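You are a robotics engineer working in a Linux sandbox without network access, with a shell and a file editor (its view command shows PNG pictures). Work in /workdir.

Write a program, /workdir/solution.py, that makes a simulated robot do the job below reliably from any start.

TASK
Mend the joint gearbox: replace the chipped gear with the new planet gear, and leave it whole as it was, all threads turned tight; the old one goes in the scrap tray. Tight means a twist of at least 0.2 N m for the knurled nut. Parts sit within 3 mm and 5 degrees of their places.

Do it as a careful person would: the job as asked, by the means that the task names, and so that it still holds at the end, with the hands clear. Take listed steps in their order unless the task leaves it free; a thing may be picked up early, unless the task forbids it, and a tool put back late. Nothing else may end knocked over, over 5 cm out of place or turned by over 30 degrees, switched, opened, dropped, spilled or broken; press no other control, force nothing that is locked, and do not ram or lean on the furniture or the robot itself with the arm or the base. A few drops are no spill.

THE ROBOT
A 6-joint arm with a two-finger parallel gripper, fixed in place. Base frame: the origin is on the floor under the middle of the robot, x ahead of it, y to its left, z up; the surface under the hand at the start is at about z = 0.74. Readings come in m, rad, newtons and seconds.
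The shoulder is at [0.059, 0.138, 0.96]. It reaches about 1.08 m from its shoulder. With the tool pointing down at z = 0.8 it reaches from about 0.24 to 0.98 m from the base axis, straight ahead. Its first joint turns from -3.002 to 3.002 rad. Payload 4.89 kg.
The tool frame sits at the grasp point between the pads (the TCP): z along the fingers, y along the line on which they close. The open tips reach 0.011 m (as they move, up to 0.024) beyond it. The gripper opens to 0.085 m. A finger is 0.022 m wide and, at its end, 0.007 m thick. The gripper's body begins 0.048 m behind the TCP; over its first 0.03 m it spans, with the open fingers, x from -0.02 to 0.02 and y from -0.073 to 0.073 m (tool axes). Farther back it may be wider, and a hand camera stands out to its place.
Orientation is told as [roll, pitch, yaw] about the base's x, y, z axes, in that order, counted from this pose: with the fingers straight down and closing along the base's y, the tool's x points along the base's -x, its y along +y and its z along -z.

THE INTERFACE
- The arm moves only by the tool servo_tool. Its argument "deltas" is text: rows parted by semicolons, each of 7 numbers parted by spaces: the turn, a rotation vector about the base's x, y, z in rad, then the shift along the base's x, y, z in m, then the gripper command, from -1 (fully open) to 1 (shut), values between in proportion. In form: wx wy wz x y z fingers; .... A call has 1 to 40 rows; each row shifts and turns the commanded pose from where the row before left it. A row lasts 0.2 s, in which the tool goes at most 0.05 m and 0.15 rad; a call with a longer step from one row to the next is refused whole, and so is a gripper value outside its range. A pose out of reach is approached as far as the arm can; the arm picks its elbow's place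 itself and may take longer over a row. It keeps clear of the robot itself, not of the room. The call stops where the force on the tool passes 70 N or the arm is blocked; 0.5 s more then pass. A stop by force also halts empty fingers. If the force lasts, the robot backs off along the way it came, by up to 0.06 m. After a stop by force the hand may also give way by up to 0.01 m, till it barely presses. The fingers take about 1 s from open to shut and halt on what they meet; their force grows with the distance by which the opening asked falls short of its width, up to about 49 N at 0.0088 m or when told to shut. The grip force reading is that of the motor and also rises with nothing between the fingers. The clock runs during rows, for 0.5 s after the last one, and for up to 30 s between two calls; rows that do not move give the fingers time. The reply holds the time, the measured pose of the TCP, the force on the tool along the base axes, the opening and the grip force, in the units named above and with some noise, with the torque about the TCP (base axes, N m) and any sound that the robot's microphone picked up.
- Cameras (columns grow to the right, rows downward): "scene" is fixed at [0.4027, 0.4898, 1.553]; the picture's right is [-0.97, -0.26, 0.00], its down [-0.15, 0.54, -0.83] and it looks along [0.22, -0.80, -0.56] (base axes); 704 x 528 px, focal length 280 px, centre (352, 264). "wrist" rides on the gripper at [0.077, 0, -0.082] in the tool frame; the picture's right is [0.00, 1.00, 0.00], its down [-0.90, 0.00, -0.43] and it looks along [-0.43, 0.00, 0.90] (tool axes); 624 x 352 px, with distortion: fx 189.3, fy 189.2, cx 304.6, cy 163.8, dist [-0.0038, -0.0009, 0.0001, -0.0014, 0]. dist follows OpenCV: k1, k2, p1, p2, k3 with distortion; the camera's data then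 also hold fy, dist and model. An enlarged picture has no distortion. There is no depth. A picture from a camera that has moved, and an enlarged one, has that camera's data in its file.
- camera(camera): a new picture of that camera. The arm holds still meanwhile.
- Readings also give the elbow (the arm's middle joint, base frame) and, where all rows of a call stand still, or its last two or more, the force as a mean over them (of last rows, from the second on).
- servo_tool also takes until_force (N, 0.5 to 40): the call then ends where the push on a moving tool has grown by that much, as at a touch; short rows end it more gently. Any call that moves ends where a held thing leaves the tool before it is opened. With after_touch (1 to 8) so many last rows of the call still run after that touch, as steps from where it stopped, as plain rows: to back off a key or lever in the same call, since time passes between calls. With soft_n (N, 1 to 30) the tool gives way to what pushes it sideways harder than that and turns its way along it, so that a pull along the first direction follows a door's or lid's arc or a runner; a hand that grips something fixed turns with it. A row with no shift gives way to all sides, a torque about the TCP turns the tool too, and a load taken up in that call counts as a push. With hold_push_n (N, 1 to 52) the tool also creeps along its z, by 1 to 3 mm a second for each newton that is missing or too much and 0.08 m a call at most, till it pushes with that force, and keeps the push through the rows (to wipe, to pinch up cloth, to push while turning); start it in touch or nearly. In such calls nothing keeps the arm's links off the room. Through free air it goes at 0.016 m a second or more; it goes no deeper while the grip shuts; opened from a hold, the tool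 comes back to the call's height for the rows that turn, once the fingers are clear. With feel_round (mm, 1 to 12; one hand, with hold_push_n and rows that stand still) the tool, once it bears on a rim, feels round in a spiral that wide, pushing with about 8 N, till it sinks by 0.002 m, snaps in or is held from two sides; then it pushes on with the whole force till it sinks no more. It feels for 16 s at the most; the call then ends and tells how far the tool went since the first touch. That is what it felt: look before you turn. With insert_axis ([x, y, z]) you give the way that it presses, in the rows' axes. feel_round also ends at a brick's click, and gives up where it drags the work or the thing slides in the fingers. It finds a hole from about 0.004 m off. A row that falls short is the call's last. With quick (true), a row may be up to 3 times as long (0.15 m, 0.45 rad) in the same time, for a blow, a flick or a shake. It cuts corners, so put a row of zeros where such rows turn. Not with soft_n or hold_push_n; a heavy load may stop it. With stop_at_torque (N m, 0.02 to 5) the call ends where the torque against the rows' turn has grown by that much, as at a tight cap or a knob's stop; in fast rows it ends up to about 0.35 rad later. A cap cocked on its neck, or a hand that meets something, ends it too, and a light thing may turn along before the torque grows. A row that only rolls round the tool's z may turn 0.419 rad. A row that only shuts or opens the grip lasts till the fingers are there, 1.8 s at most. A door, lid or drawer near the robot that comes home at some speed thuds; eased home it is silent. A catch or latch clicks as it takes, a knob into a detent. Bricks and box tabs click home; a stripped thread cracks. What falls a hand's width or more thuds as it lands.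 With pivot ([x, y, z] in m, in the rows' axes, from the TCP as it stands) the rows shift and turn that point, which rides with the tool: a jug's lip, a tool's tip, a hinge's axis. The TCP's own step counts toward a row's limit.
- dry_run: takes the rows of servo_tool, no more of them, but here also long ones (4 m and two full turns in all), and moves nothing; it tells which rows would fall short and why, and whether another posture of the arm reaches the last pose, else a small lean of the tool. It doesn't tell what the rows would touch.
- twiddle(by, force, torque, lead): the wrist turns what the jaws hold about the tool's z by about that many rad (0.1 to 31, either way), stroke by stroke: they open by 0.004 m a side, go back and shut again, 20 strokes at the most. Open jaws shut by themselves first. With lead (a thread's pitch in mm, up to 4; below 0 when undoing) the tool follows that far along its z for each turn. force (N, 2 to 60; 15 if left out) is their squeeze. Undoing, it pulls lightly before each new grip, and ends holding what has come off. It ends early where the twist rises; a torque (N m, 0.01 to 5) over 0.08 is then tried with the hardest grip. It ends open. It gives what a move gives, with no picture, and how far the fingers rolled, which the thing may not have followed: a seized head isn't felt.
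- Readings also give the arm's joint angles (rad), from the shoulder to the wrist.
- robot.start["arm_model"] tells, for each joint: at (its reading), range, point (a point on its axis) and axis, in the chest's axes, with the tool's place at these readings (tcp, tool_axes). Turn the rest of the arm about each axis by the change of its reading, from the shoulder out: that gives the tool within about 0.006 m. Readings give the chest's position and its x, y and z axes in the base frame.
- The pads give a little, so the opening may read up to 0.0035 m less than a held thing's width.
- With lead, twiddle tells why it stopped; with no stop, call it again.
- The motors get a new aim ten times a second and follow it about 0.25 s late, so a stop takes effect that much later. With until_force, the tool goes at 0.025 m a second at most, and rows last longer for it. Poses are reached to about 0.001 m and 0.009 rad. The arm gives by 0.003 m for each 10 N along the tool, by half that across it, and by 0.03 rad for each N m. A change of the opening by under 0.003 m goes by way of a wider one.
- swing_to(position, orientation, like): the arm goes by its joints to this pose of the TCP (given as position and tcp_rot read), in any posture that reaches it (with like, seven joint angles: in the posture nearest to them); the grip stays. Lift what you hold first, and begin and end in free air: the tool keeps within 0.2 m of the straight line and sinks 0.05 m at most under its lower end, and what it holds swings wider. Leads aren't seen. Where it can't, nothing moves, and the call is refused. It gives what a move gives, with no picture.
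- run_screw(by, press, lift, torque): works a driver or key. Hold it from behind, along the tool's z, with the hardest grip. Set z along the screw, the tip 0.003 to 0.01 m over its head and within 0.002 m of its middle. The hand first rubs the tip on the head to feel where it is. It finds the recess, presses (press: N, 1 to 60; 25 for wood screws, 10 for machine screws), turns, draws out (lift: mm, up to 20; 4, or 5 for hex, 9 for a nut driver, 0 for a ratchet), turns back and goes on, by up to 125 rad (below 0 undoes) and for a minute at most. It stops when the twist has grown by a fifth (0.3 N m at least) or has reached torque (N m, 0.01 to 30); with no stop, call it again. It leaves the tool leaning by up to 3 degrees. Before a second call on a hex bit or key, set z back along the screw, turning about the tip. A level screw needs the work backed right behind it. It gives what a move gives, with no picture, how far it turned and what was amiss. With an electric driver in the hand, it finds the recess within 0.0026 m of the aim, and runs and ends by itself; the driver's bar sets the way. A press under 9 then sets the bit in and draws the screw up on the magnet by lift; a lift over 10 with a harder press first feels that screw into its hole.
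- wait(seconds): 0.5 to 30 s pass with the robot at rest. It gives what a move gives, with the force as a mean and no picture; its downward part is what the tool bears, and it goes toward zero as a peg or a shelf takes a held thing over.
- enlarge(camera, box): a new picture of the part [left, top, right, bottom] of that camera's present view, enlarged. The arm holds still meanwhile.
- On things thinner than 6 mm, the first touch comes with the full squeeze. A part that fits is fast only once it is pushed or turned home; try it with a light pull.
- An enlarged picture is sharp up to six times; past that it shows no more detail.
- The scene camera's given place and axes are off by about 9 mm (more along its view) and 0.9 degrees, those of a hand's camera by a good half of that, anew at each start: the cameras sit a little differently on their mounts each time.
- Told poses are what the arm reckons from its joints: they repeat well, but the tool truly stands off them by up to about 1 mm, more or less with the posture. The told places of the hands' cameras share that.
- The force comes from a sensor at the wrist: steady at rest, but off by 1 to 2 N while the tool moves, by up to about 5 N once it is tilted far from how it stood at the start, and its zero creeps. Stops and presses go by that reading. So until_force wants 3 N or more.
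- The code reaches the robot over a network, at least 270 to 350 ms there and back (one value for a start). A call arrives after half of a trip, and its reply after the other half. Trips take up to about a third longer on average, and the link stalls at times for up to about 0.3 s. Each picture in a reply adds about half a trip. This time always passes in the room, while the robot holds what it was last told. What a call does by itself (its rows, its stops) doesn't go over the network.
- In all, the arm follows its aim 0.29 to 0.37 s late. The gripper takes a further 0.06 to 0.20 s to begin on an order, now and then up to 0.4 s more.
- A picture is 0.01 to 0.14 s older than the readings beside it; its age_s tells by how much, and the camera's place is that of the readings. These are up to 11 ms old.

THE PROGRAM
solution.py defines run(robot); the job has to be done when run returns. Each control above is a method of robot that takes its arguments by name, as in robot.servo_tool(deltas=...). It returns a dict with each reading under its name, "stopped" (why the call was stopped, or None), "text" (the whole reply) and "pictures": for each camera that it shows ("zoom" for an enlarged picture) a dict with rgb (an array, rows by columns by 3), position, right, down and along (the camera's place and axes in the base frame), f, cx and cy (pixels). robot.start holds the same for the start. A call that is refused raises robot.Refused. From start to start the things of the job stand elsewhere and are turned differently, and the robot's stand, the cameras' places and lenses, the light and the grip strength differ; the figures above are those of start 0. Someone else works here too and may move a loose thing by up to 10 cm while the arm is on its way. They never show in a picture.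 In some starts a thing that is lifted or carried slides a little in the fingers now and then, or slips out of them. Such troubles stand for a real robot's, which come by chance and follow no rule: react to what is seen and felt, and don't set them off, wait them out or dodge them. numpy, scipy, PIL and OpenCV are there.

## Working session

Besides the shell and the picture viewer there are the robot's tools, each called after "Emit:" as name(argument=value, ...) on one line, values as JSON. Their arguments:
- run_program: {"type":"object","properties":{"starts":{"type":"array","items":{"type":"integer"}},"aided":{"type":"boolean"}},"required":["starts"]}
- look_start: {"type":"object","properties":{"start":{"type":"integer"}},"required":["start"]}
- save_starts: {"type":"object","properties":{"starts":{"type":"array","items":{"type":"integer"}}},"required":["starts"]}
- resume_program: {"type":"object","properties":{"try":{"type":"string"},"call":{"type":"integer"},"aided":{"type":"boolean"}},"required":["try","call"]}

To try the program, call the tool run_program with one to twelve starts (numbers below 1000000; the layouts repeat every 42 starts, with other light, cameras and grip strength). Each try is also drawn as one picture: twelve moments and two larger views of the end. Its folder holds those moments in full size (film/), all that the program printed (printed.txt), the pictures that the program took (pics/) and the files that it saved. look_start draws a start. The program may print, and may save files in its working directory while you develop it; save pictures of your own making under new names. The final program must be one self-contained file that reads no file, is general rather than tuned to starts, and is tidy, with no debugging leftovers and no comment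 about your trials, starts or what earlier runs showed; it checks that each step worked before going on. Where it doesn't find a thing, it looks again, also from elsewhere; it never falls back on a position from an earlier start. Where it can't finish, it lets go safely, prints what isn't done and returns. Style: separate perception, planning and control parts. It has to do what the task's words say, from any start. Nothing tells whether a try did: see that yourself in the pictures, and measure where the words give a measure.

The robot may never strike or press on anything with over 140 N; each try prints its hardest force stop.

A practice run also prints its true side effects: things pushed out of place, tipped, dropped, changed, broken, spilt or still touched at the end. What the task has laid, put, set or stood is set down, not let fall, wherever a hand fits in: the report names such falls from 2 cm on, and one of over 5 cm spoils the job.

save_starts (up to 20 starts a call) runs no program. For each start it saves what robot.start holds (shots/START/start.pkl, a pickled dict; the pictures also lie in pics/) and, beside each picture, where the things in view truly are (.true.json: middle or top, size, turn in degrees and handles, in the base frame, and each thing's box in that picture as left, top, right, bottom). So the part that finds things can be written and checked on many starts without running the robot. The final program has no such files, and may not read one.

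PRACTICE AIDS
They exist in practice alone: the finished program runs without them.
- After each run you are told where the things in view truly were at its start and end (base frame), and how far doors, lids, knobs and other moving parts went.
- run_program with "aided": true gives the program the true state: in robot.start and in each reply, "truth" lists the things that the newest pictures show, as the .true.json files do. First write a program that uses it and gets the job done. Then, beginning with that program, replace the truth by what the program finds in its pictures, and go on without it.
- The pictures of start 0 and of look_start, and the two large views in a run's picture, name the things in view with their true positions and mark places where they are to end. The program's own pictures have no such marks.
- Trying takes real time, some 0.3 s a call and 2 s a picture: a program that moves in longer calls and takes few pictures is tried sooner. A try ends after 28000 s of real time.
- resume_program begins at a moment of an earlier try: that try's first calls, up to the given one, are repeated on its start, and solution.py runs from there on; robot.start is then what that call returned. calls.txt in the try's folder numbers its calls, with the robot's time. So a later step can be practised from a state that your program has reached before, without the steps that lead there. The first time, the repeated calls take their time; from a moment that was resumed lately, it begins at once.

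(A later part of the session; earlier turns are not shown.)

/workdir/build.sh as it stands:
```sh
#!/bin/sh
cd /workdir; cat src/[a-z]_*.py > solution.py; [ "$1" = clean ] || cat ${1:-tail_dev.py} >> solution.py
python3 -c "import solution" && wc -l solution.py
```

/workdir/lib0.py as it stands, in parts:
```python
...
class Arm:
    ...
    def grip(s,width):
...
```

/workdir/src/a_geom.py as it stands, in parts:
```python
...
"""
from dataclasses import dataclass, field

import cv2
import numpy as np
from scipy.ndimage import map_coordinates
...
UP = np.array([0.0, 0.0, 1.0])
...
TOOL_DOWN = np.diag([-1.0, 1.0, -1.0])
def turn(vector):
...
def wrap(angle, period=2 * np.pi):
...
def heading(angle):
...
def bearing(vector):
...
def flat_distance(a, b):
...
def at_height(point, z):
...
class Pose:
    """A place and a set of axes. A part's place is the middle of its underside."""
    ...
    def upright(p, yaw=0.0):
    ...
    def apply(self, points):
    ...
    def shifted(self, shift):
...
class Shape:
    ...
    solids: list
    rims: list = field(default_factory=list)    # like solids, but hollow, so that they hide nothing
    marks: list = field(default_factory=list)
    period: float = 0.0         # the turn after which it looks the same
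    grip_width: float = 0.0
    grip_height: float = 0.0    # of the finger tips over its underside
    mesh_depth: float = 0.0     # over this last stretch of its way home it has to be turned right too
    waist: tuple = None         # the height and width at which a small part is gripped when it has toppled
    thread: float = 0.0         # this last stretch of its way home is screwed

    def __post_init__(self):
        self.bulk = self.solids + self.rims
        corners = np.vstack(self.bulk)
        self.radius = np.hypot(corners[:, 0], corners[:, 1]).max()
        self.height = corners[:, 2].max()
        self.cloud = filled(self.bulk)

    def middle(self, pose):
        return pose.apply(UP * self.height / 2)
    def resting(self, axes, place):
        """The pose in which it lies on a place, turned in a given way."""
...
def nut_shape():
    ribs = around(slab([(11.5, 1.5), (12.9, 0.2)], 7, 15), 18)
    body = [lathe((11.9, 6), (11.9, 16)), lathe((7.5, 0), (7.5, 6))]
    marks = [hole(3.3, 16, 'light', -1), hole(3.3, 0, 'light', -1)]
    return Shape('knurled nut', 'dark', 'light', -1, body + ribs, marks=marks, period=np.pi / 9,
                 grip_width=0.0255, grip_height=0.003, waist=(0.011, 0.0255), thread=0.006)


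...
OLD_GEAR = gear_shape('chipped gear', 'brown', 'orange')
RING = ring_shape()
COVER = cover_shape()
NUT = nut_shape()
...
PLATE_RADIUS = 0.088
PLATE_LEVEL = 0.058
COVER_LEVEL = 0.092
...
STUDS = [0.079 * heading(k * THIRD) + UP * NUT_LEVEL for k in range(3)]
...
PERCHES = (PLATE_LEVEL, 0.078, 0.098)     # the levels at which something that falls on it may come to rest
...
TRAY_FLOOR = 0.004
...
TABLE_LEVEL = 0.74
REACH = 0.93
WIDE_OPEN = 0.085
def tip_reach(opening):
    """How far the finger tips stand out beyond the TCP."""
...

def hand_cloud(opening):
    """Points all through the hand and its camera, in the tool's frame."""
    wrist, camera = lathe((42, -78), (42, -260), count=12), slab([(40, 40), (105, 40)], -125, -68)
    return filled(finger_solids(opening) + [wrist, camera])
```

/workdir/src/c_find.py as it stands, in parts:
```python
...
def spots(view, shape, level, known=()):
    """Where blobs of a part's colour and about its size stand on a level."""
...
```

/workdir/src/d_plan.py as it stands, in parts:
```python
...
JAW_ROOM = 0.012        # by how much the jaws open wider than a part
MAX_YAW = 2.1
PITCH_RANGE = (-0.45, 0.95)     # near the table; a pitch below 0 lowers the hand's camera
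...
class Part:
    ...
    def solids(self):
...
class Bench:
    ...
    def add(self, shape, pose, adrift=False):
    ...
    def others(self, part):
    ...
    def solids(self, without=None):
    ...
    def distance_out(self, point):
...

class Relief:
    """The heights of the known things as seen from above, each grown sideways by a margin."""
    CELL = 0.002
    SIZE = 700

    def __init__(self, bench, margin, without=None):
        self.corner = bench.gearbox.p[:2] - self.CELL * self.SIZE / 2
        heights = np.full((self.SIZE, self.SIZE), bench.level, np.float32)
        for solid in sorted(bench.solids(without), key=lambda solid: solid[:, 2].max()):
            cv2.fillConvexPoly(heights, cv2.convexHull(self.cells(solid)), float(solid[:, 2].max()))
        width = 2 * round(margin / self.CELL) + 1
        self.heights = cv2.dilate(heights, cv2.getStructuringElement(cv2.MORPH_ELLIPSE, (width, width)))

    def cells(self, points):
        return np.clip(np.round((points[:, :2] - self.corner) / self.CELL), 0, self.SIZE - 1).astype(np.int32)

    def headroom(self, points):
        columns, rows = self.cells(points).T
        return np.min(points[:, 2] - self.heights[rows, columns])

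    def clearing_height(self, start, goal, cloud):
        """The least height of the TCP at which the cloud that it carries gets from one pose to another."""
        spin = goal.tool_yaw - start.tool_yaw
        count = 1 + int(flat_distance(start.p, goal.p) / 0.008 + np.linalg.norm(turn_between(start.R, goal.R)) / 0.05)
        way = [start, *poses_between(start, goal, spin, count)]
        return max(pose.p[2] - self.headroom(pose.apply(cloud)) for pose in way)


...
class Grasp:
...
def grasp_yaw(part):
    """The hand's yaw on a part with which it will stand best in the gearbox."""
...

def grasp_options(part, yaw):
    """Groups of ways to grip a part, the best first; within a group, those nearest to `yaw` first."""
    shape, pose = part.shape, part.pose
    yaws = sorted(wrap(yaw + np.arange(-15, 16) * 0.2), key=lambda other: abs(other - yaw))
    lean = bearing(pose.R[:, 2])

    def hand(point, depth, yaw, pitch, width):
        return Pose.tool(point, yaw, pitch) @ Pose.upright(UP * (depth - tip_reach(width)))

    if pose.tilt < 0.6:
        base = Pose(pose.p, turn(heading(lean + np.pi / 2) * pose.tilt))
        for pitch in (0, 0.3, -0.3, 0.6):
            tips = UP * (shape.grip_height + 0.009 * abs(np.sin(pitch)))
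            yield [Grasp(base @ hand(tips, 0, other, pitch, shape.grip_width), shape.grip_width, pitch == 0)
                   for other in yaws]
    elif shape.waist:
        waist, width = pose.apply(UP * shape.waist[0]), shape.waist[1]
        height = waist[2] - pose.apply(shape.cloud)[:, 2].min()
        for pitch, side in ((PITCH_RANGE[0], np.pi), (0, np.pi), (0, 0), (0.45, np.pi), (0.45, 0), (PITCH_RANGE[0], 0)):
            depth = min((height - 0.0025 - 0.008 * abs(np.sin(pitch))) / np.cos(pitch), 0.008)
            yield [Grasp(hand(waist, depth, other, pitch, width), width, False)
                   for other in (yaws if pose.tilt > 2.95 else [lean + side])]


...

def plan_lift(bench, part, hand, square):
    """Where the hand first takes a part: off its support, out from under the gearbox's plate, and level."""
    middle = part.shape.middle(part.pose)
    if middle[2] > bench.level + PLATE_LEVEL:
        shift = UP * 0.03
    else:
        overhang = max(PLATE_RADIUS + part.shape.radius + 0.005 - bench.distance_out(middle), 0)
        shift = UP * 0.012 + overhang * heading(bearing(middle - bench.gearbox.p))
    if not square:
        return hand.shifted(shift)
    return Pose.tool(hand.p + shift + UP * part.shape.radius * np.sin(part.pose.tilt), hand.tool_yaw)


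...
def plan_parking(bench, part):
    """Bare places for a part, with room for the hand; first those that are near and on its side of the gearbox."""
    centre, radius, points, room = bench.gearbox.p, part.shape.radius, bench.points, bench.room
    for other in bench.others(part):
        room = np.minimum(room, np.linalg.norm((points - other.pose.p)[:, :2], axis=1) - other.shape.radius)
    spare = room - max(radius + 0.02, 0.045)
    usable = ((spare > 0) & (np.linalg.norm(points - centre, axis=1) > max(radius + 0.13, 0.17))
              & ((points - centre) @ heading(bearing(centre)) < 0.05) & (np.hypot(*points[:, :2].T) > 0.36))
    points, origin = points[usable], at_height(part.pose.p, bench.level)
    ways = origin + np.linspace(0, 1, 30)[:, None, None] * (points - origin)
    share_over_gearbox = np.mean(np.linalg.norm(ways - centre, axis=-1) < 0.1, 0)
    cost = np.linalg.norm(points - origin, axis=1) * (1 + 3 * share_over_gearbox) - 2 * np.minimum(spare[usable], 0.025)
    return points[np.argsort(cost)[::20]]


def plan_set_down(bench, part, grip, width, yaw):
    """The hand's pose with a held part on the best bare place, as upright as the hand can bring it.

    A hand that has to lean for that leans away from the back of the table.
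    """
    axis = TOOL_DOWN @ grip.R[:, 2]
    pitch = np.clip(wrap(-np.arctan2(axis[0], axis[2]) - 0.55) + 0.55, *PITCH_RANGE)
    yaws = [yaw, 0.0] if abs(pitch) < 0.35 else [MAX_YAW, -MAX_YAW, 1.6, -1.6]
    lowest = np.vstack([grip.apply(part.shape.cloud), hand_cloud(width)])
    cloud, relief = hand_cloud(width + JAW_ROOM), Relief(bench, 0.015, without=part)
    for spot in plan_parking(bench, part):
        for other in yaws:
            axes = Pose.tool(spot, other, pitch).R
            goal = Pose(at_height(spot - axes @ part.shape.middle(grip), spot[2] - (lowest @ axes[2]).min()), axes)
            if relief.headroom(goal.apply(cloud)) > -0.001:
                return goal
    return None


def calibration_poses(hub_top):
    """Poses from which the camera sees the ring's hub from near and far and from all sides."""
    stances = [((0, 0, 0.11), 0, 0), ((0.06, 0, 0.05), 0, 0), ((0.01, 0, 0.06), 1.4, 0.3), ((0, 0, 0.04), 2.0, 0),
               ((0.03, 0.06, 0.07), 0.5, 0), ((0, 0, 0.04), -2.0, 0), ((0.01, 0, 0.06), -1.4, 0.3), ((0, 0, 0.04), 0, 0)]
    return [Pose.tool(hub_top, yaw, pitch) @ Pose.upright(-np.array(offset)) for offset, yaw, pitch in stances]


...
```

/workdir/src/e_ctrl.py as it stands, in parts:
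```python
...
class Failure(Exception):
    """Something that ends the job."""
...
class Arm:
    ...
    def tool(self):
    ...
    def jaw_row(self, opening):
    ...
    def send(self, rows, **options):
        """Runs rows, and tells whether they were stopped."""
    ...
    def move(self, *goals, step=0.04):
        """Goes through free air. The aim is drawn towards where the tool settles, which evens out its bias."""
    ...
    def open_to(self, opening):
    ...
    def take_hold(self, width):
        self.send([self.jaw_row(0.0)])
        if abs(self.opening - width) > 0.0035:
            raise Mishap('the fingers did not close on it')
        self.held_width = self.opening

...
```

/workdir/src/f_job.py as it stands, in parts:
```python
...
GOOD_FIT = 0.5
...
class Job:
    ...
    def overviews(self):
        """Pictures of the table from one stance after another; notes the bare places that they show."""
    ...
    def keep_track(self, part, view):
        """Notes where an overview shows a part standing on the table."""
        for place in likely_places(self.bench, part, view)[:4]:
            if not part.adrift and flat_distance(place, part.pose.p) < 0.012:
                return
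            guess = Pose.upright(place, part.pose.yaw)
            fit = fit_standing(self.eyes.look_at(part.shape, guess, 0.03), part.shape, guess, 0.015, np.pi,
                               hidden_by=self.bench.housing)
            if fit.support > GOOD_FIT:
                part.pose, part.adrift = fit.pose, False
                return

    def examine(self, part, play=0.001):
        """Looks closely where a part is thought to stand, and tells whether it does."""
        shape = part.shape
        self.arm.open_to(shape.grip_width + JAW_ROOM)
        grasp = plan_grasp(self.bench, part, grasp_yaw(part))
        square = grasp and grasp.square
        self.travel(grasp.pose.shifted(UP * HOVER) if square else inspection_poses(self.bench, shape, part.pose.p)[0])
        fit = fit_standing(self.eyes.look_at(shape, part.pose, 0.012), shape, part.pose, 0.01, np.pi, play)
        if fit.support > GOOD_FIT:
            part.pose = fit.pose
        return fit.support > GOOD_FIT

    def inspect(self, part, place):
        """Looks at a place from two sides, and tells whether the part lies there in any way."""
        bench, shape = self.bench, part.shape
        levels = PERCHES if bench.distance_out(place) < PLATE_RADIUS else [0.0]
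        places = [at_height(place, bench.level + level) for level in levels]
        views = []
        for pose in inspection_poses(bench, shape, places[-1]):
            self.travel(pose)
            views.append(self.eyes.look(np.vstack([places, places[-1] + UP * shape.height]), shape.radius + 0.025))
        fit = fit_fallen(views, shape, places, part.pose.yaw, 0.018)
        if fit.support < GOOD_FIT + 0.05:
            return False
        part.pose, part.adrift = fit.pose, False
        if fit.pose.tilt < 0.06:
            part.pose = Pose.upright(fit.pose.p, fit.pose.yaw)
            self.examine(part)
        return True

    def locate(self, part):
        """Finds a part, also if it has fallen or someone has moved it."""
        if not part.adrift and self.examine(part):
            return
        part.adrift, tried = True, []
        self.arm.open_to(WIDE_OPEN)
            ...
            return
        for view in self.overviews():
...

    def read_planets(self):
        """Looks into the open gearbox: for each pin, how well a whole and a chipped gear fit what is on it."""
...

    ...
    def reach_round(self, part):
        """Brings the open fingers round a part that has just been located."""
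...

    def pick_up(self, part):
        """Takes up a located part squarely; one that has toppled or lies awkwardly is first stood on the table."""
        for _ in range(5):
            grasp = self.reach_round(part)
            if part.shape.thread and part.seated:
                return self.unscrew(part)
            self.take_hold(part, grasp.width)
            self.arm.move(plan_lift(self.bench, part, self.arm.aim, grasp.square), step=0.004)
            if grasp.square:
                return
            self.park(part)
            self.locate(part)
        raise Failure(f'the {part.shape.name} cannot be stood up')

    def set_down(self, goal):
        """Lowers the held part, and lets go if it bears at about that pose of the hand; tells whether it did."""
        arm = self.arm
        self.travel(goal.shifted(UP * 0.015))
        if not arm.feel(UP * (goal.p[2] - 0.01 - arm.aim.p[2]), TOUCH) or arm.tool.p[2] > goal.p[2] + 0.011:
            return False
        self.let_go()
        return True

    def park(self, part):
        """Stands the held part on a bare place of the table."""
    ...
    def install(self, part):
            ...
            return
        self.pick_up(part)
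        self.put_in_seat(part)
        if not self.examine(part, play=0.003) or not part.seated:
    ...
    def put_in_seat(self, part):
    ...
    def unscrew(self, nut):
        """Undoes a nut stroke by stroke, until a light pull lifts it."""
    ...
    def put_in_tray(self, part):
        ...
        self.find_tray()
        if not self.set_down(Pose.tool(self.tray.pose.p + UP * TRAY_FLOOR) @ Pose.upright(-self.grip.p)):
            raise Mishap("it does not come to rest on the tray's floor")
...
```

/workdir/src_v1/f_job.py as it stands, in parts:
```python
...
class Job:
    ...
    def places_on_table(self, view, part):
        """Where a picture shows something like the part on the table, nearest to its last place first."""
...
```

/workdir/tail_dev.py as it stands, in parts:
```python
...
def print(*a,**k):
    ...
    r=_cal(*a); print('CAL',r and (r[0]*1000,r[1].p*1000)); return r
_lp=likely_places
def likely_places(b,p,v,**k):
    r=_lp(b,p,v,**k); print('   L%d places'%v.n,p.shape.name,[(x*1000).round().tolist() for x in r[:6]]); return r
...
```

View /workdir/v/a.png

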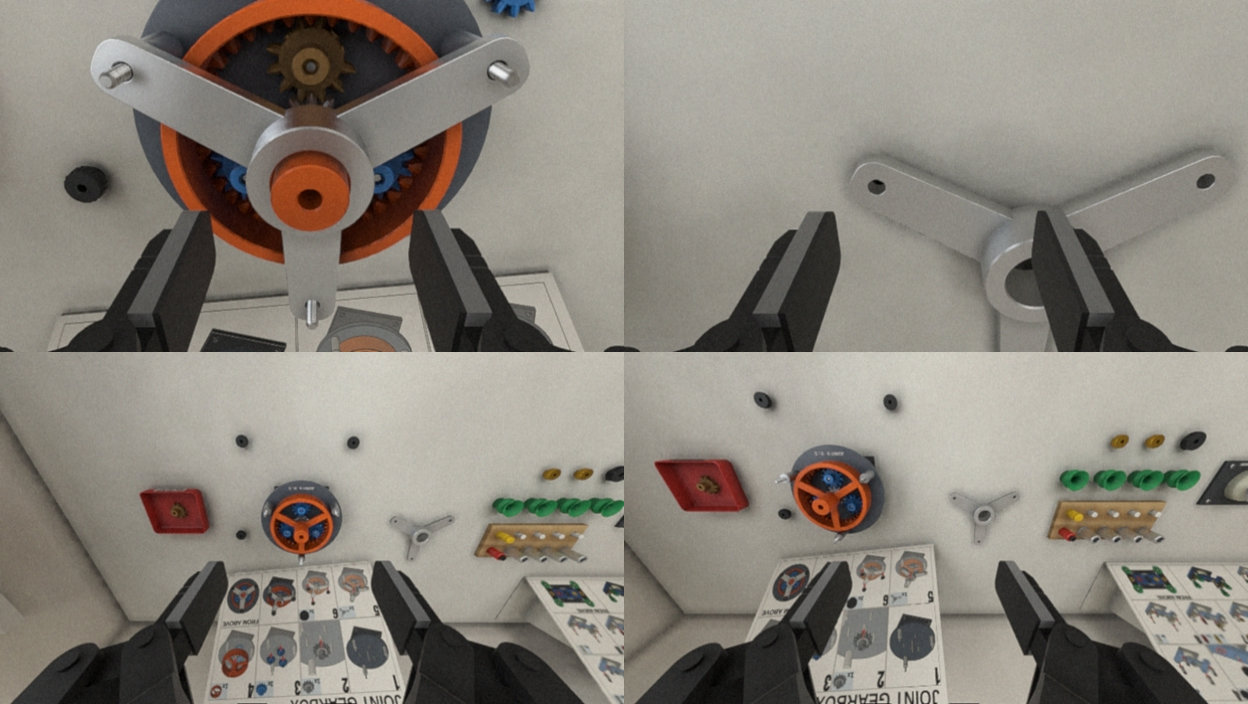

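```bash
cd /workdir && python3 - <<'EOF'
def sub(p,a,b):
    s=open(p).read(); assert a in s,(p,a); open(p,'w').write(s.replace(a,b))
A,D,F,E='src/a_geom.py','src/d_plan.py','src/f_job.py','src/e_ctrl.py'
sub(A,"REACH = 0.93","REACH = 1.0")
sub(A,"""    thread: float = 0.0         # this last stretch of its way home is screwed
""","""    thread: float = 0.0         # this last stretch of its way home is screwed
    sure_fit: float = 0.5       # the support above which a fit is no chance likeness
""")
sub(A,"waist=(0.011, 0.0255), thread=0.006)","waist=(0.011, 0.0255), thread=0.006, sure_fit=0.65)")
s=open(D).read()
old=s[s.index("def likely_places("):s.index("class Relief:")]
sub(D,old,'''def places_on_table(bench, part, view):
    """Where a picture shows something like a part that is not accounted for; nearest to its last place first."""
    places = [place for place in spots(view, part.shape, bench.level, bench.solids(without=part))
              if PLATE_RADIUS < bench.distance_out(place) < 0.5 and np.hypot(*place[:2]) < REACH]
    return sorted(places, key=lambda place: flat_distance(place, part.pose.p))


def places_on_gearbox(bench, part, view):
    alike = [solid for other in bench.others(part) if other.shape is part.shape for solid in other.solids]
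    places = [place for place in spots(view, part.shape, bench.level + PERCHES[1], alike)
              if bench.distance_out(place) < PLATE_RADIUS]
    return sorted(places, key=lambda place: flat_distance(place, part.pose.p))


''')
s=open(D).read()
old=s[s.index("def grasp_options("):s.index("def plan_lift(")]
sub(D,old,'''def hand_at(point, depth, yaw, pitch, width):
    """The hand's pose with its finger tips reaching `depth` past a point."""
    return Pose.tool(point, yaw, pitch) @ Pose.upright(UP * (depth - tip_reach(width)))


def standing_grasps(part, yaws):
    """Groups of grasps from above on a part that stands or leans."""
    shape, pose = part.shape, part.pose
    base = Pose(pose.p, turn(heading(bearing(pose.R[:, 2]) + np.pi / 2) * pose.tilt))
    for pitch in (0, 0.3, -0.3, 0.6):
        tips = UP * (shape.grip_height + 0.009 * abs(np.sin(pitch)))
        yield [Grasp(base @ hand_at(tips, 0, yaw, pitch, shape.grip_width), shape.grip_width, pitch == 0) for yaw in yaws]


def righting_grasps(part, yaws):
    """Groups of grasps across a toppled part's axis, so that pitching the hand stands it up."""
    shape, pose = part.shape, part.pose
    waist, width = pose.apply(UP * shape.waist[0]), shape.waist[1]
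    height = waist[2] - pose.apply(shape.cloud)[:, 2].min()
    for pitch, side in ((PITCH_RANGE[0], np.pi), (0, np.pi), (0, 0), (0.45, np.pi), (0.45, 0), (PITCH_RANGE[0], 0)):
        depth = min((height - 0.0025 - 0.008 * abs(np.sin(pitch))) / np.cos(pitch), 0.008)
        yield [Grasp(hand_at(waist, depth, yaw, pitch, width), width, False)
               for yaw in (yaws if pose.tilt > 2.95 else [bearing(pose.R[:, 2]) + side])]


def rough_grasps(part, yaws):
    """Groups of grasps on a small part from any side, which serve to get it out of a tight place."""
    cloud = part.pose.apply(part.shape.cloud)
    for pitch in (0, 0.3, -0.3, 0.6):
        group = []
        for yaw in yaws:
            axes = turn(UP * yaw)
            low, high = (cloud @ axes).min(0), (cloud @ axes).max(0)
            tips = at_height(axes @ (low + high) / 2, low[2] + 0.003 + 0.009 * abs(np.sin(pitch)))
            group.append(Grasp(hand_at(tips, 0, yaw, pitch, high[1] - low[1]), high[1] - low[1], False))
        yield sorted(group, key=lambda grasp: round(grasp.width / 0.004))


def plan_grasp(bench, part):
    """The best way to grip a part that the things round it allow."""
    best_yaw = grasp_yaw(part)
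    yaws = sorted(wrap(best_yaw + np.arange(-15, 16) * 0.2), key=lambda yaw: abs(yaw - best_yaw))
    kinds = [standing_grasps] if part.pose.tilt < 0.6 else [righting_grasps] if part.shape.waist else []
    kinds += [rough_grasps] if part.shape.waist else []
    reliefs = [Relief(bench, margin, without=part) for margin in (0.008, 0.004, 0.0)]
    for group in (group for kind in kinds for group in kind(part, yaws)):
        for relief, grasp in product(reliefs, group):
            if abs(grasp.pose.tool_yaw) <= MAX_YAW:
                if relief.headroom(grasp.pose.apply(hand_cloud(grasp.width + JAW_ROOM))) > 0.0005:
                    return grasp
    return None


''')
sub(D,"""(np.hypot(*points[:, :2].T) > 0.36))""","""(np.abs(np.hypot(*points[:, :2].T) - 0.6) < 0.24))""")
s=open(D).read()
old=s[s.index("def plan_set_down("):s.index("def calibration_poses(")]
sub(D,old,'''def touch_down(part, grip, width, axes, spot):
    """The hand's pose, turned in a given way, when a held part or the hand itself comes down on a spot."""
    cloud = np.vstack([grip.apply(part.shape.cloud), hand_cloud(width)])
    return Pose(at_height(spot - axes @ part.shape.middle(grip), spot[2] - (cloud @ axes[2]).min()), axes)


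def plan_set_down(bench, part, grip, width, yaw):
    """The hand's pose with a held part on the best bare place, as upright as the hand can bring it.

    A hand that has to lean for that leans away from the back of the table.
    """
    axis = TOOL_DOWN @ grip.R[:, 2]
    pitch = np.clip(wrap(-np.arctan2(axis[0], axis[2]) - 0.55) + 0.55, *PITCH_RANGE)
    yaws = [yaw, 0.0] if pitch < 0.35 else sorted([MAX_YAW, -MAX_YAW, 1.6, -1.6], key=lambda other: -other * yaw)
    relief = Relief(bench, 0.015, without=part)
    for spot, other in product(plan_parking(bench, part), yaws):
        goal = touch_down(part, grip, width, Pose.tool(spot, other, pitch).R, spot)
        if relief.headroom(goal.apply(hand_cloud(width + JAW_ROOM))) > -0.001:
            return goal
    return None


''')
sub(A,"from dataclasses import dataclass, field\n","from dataclasses import dataclass, field\nfrom functools import lru_cache\nfrom itertools import product\n")
sub(A,"def hand_cloud(opening):","@lru_cache(maxsize=64)\ndef hand_cloud(opening):")
sub(F,"plan_grasp(self.bench, part, grasp_yaw(part))","plan_grasp(self.bench, part)")
sub(F,"for place in likely_places(self.bench, part, view)[:4]:","for place in places_on_table(self.bench, part, view)[:4]:")
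sub(F,"if fit.support < GOOD_FIT + 0.05:","if fit.support < shape.sure_fit:")
s=open(F).read()
old=s[s.index("    def locate(self, part):"):s.index("    def read_planets(")]
sub(F,old,'''    def likely_places(self, part):
        """Where a lost part may lie: under the hand that lost it, on the table, or elsewhere on the gearbox."""
        bench, views = self.bench, []
        if bench.distance_out(part.pose.p) < PLATE_RADIUS:
            yield part.pose.p
        for view in self.overviews():
            views.append(view)
            yield from places_on_table(bench, part, view)[:3]
        for view in views:
            yield from places_on_gearbox(bench, part, view)[:3]

    def locate(self, part):
        """Finds a part, also if it has fallen or someone has moved it."""
        if not part.adrift and self.examine(part):
            return
        part.adrift, tried = True, []
        self.arm.open_to(WIDE_OPEN)
        for place in self.likely_places(part):
            if all(flat_distance(place, other) > 0.008 for other in tried) and self.inspect(part, place):
                return
            tried.append(place)
        raise Failure(f'the {part.shape.name} is nowhere to be seen')

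''')
s=open(F).read()
old=s[s.index("    def pick_up(self, part):"):s.index("    def set_down(self, goal):")]
sub(F,old,'''    def pick_up(self, part):
        """Takes up a located part, and tells whether the hand holds it squarely."""
        grasp = self.reach_round(part)
        if part.shape.thread and part.seated:
            self.unscrew(part)
        else:
            self.take_hold(part, grasp.width if grasp.square else None)
            self.arm.move(plan_lift(self.bench, part, self.arm.aim, grasp.square), step=0.004)
        return grasp.square

    def pick_up_squarely(self, part):
        """A part that has toppled or lies awkwardly is first stood on a bare place."""
        for _ in range(6):
            if self.pick_up(part):
                return
            self.park(part)
            self.locate(part)
        raise Failure(f'the {part.shape.name} cannot be stood up')

''')
sub(F,"""        self.pick_up(part)
        self.put_in_seat(part)""","""        self.pick_up_squarely(part)
        self.put_in_seat(part)""")
sub(F,"""        if not self.set_down(Pose.tool(self.tray.pose.p + UP * TRAY_FLOOR) @ Pose.upright(-self.grip.p)):""",
"""        floor = self.tray.pose.p + UP * TRAY_FLOOR
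        if not self.set_down(touch_down(part, self.grip, self.arm.opening, TOOL_DOWN, floor)):""")
sub(E,"""        self.send([self.jaw_row(0.0)])
        if abs(self.opening - width) > 0.0035:
""","""        \"\"\"Shuts the fingers on something of a given width, or with None of any width.\"\"\"
        self.send([self.jaw_row(0.0)])
        if self.opening < 0.006 or abs(self.opening - (width or self.opening)) > 0.0035:
""")
s=open('tail_dev.py').read()
s=s.replace("_lp=likely_places\ndef likely_places(","_lp=places_on_table\ndef places_on_table(")
open('tail_dev.py','w').write(s)
EOF
./build.sh
cat > t7.py <<'EOF'
from dev import *
rng=np.random.default_rng(0)
g=Pose.upright([0.7,0.2,0.74]); 
for closed in (0,1):
  for shape,tilts in ((NUT,(0,52,90,180)),(OLD_GEAR,(0,90,133))):
    for tl in tilts:
      res=[]
      for r in (0.088+shape.radius*0.9,0.115,0.13):
        ok=0;sq=0
        for k in range(12):
            b=Bench(g)
            if closed:
                b.add(RING,g.shifted(UP*PLATE_LEVEL)); b.add(COVER,g.shifted(UP*COVER_LEVEL))
                for s in STUDS[:2]: b.add(NUT,g@Pose.upright(s))
            a=rng.uniform(-np.pi,np.pi); rr=r+0.02*(abs(wrap(a-np.pi/4,np.pi/2))<0.25)
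            p=b.add(shape,shape.resting(turn(heading(rng.uniform(0,6.28))*np.radians(tl)),g.p+rr*heading(a)))
            gr=plan_grasp(b,p); ok+=gr is not None
        res.append(ok)
      print(closed,shape.name,tl,res,flush=True)
EOF
time python3 t7.py
```

```text
1625 solution.py
0 knurled nut 0 [11, 12, 12]
0 knurled nut 52 [10, 12, 12]
0 knurled nut 90 [8, 12, 12]
0 knurled nut 180 [9, 12, 12]
0 chipped gear 0 [12, 12, 12]
0 chipped gear 90 [12, 12, 12]
0 chipped gear 133 [12, 12, 12]
1 knurled nut 0 [11, 12, 12]
1 knurled nut 52 [8, 12, 12]
1 knurled nut 90 [9, 12, 12]
1 knurled nut 180 [11, 12, 12]
1 chipped gear 0 [12, 12, 12]
1 chipped gear 90 [12, 12, 12]
1 chipped gear 133 [12, 12, 12]
real	0m17.217s
user	0m16.103s
sys	0m1.175s
```

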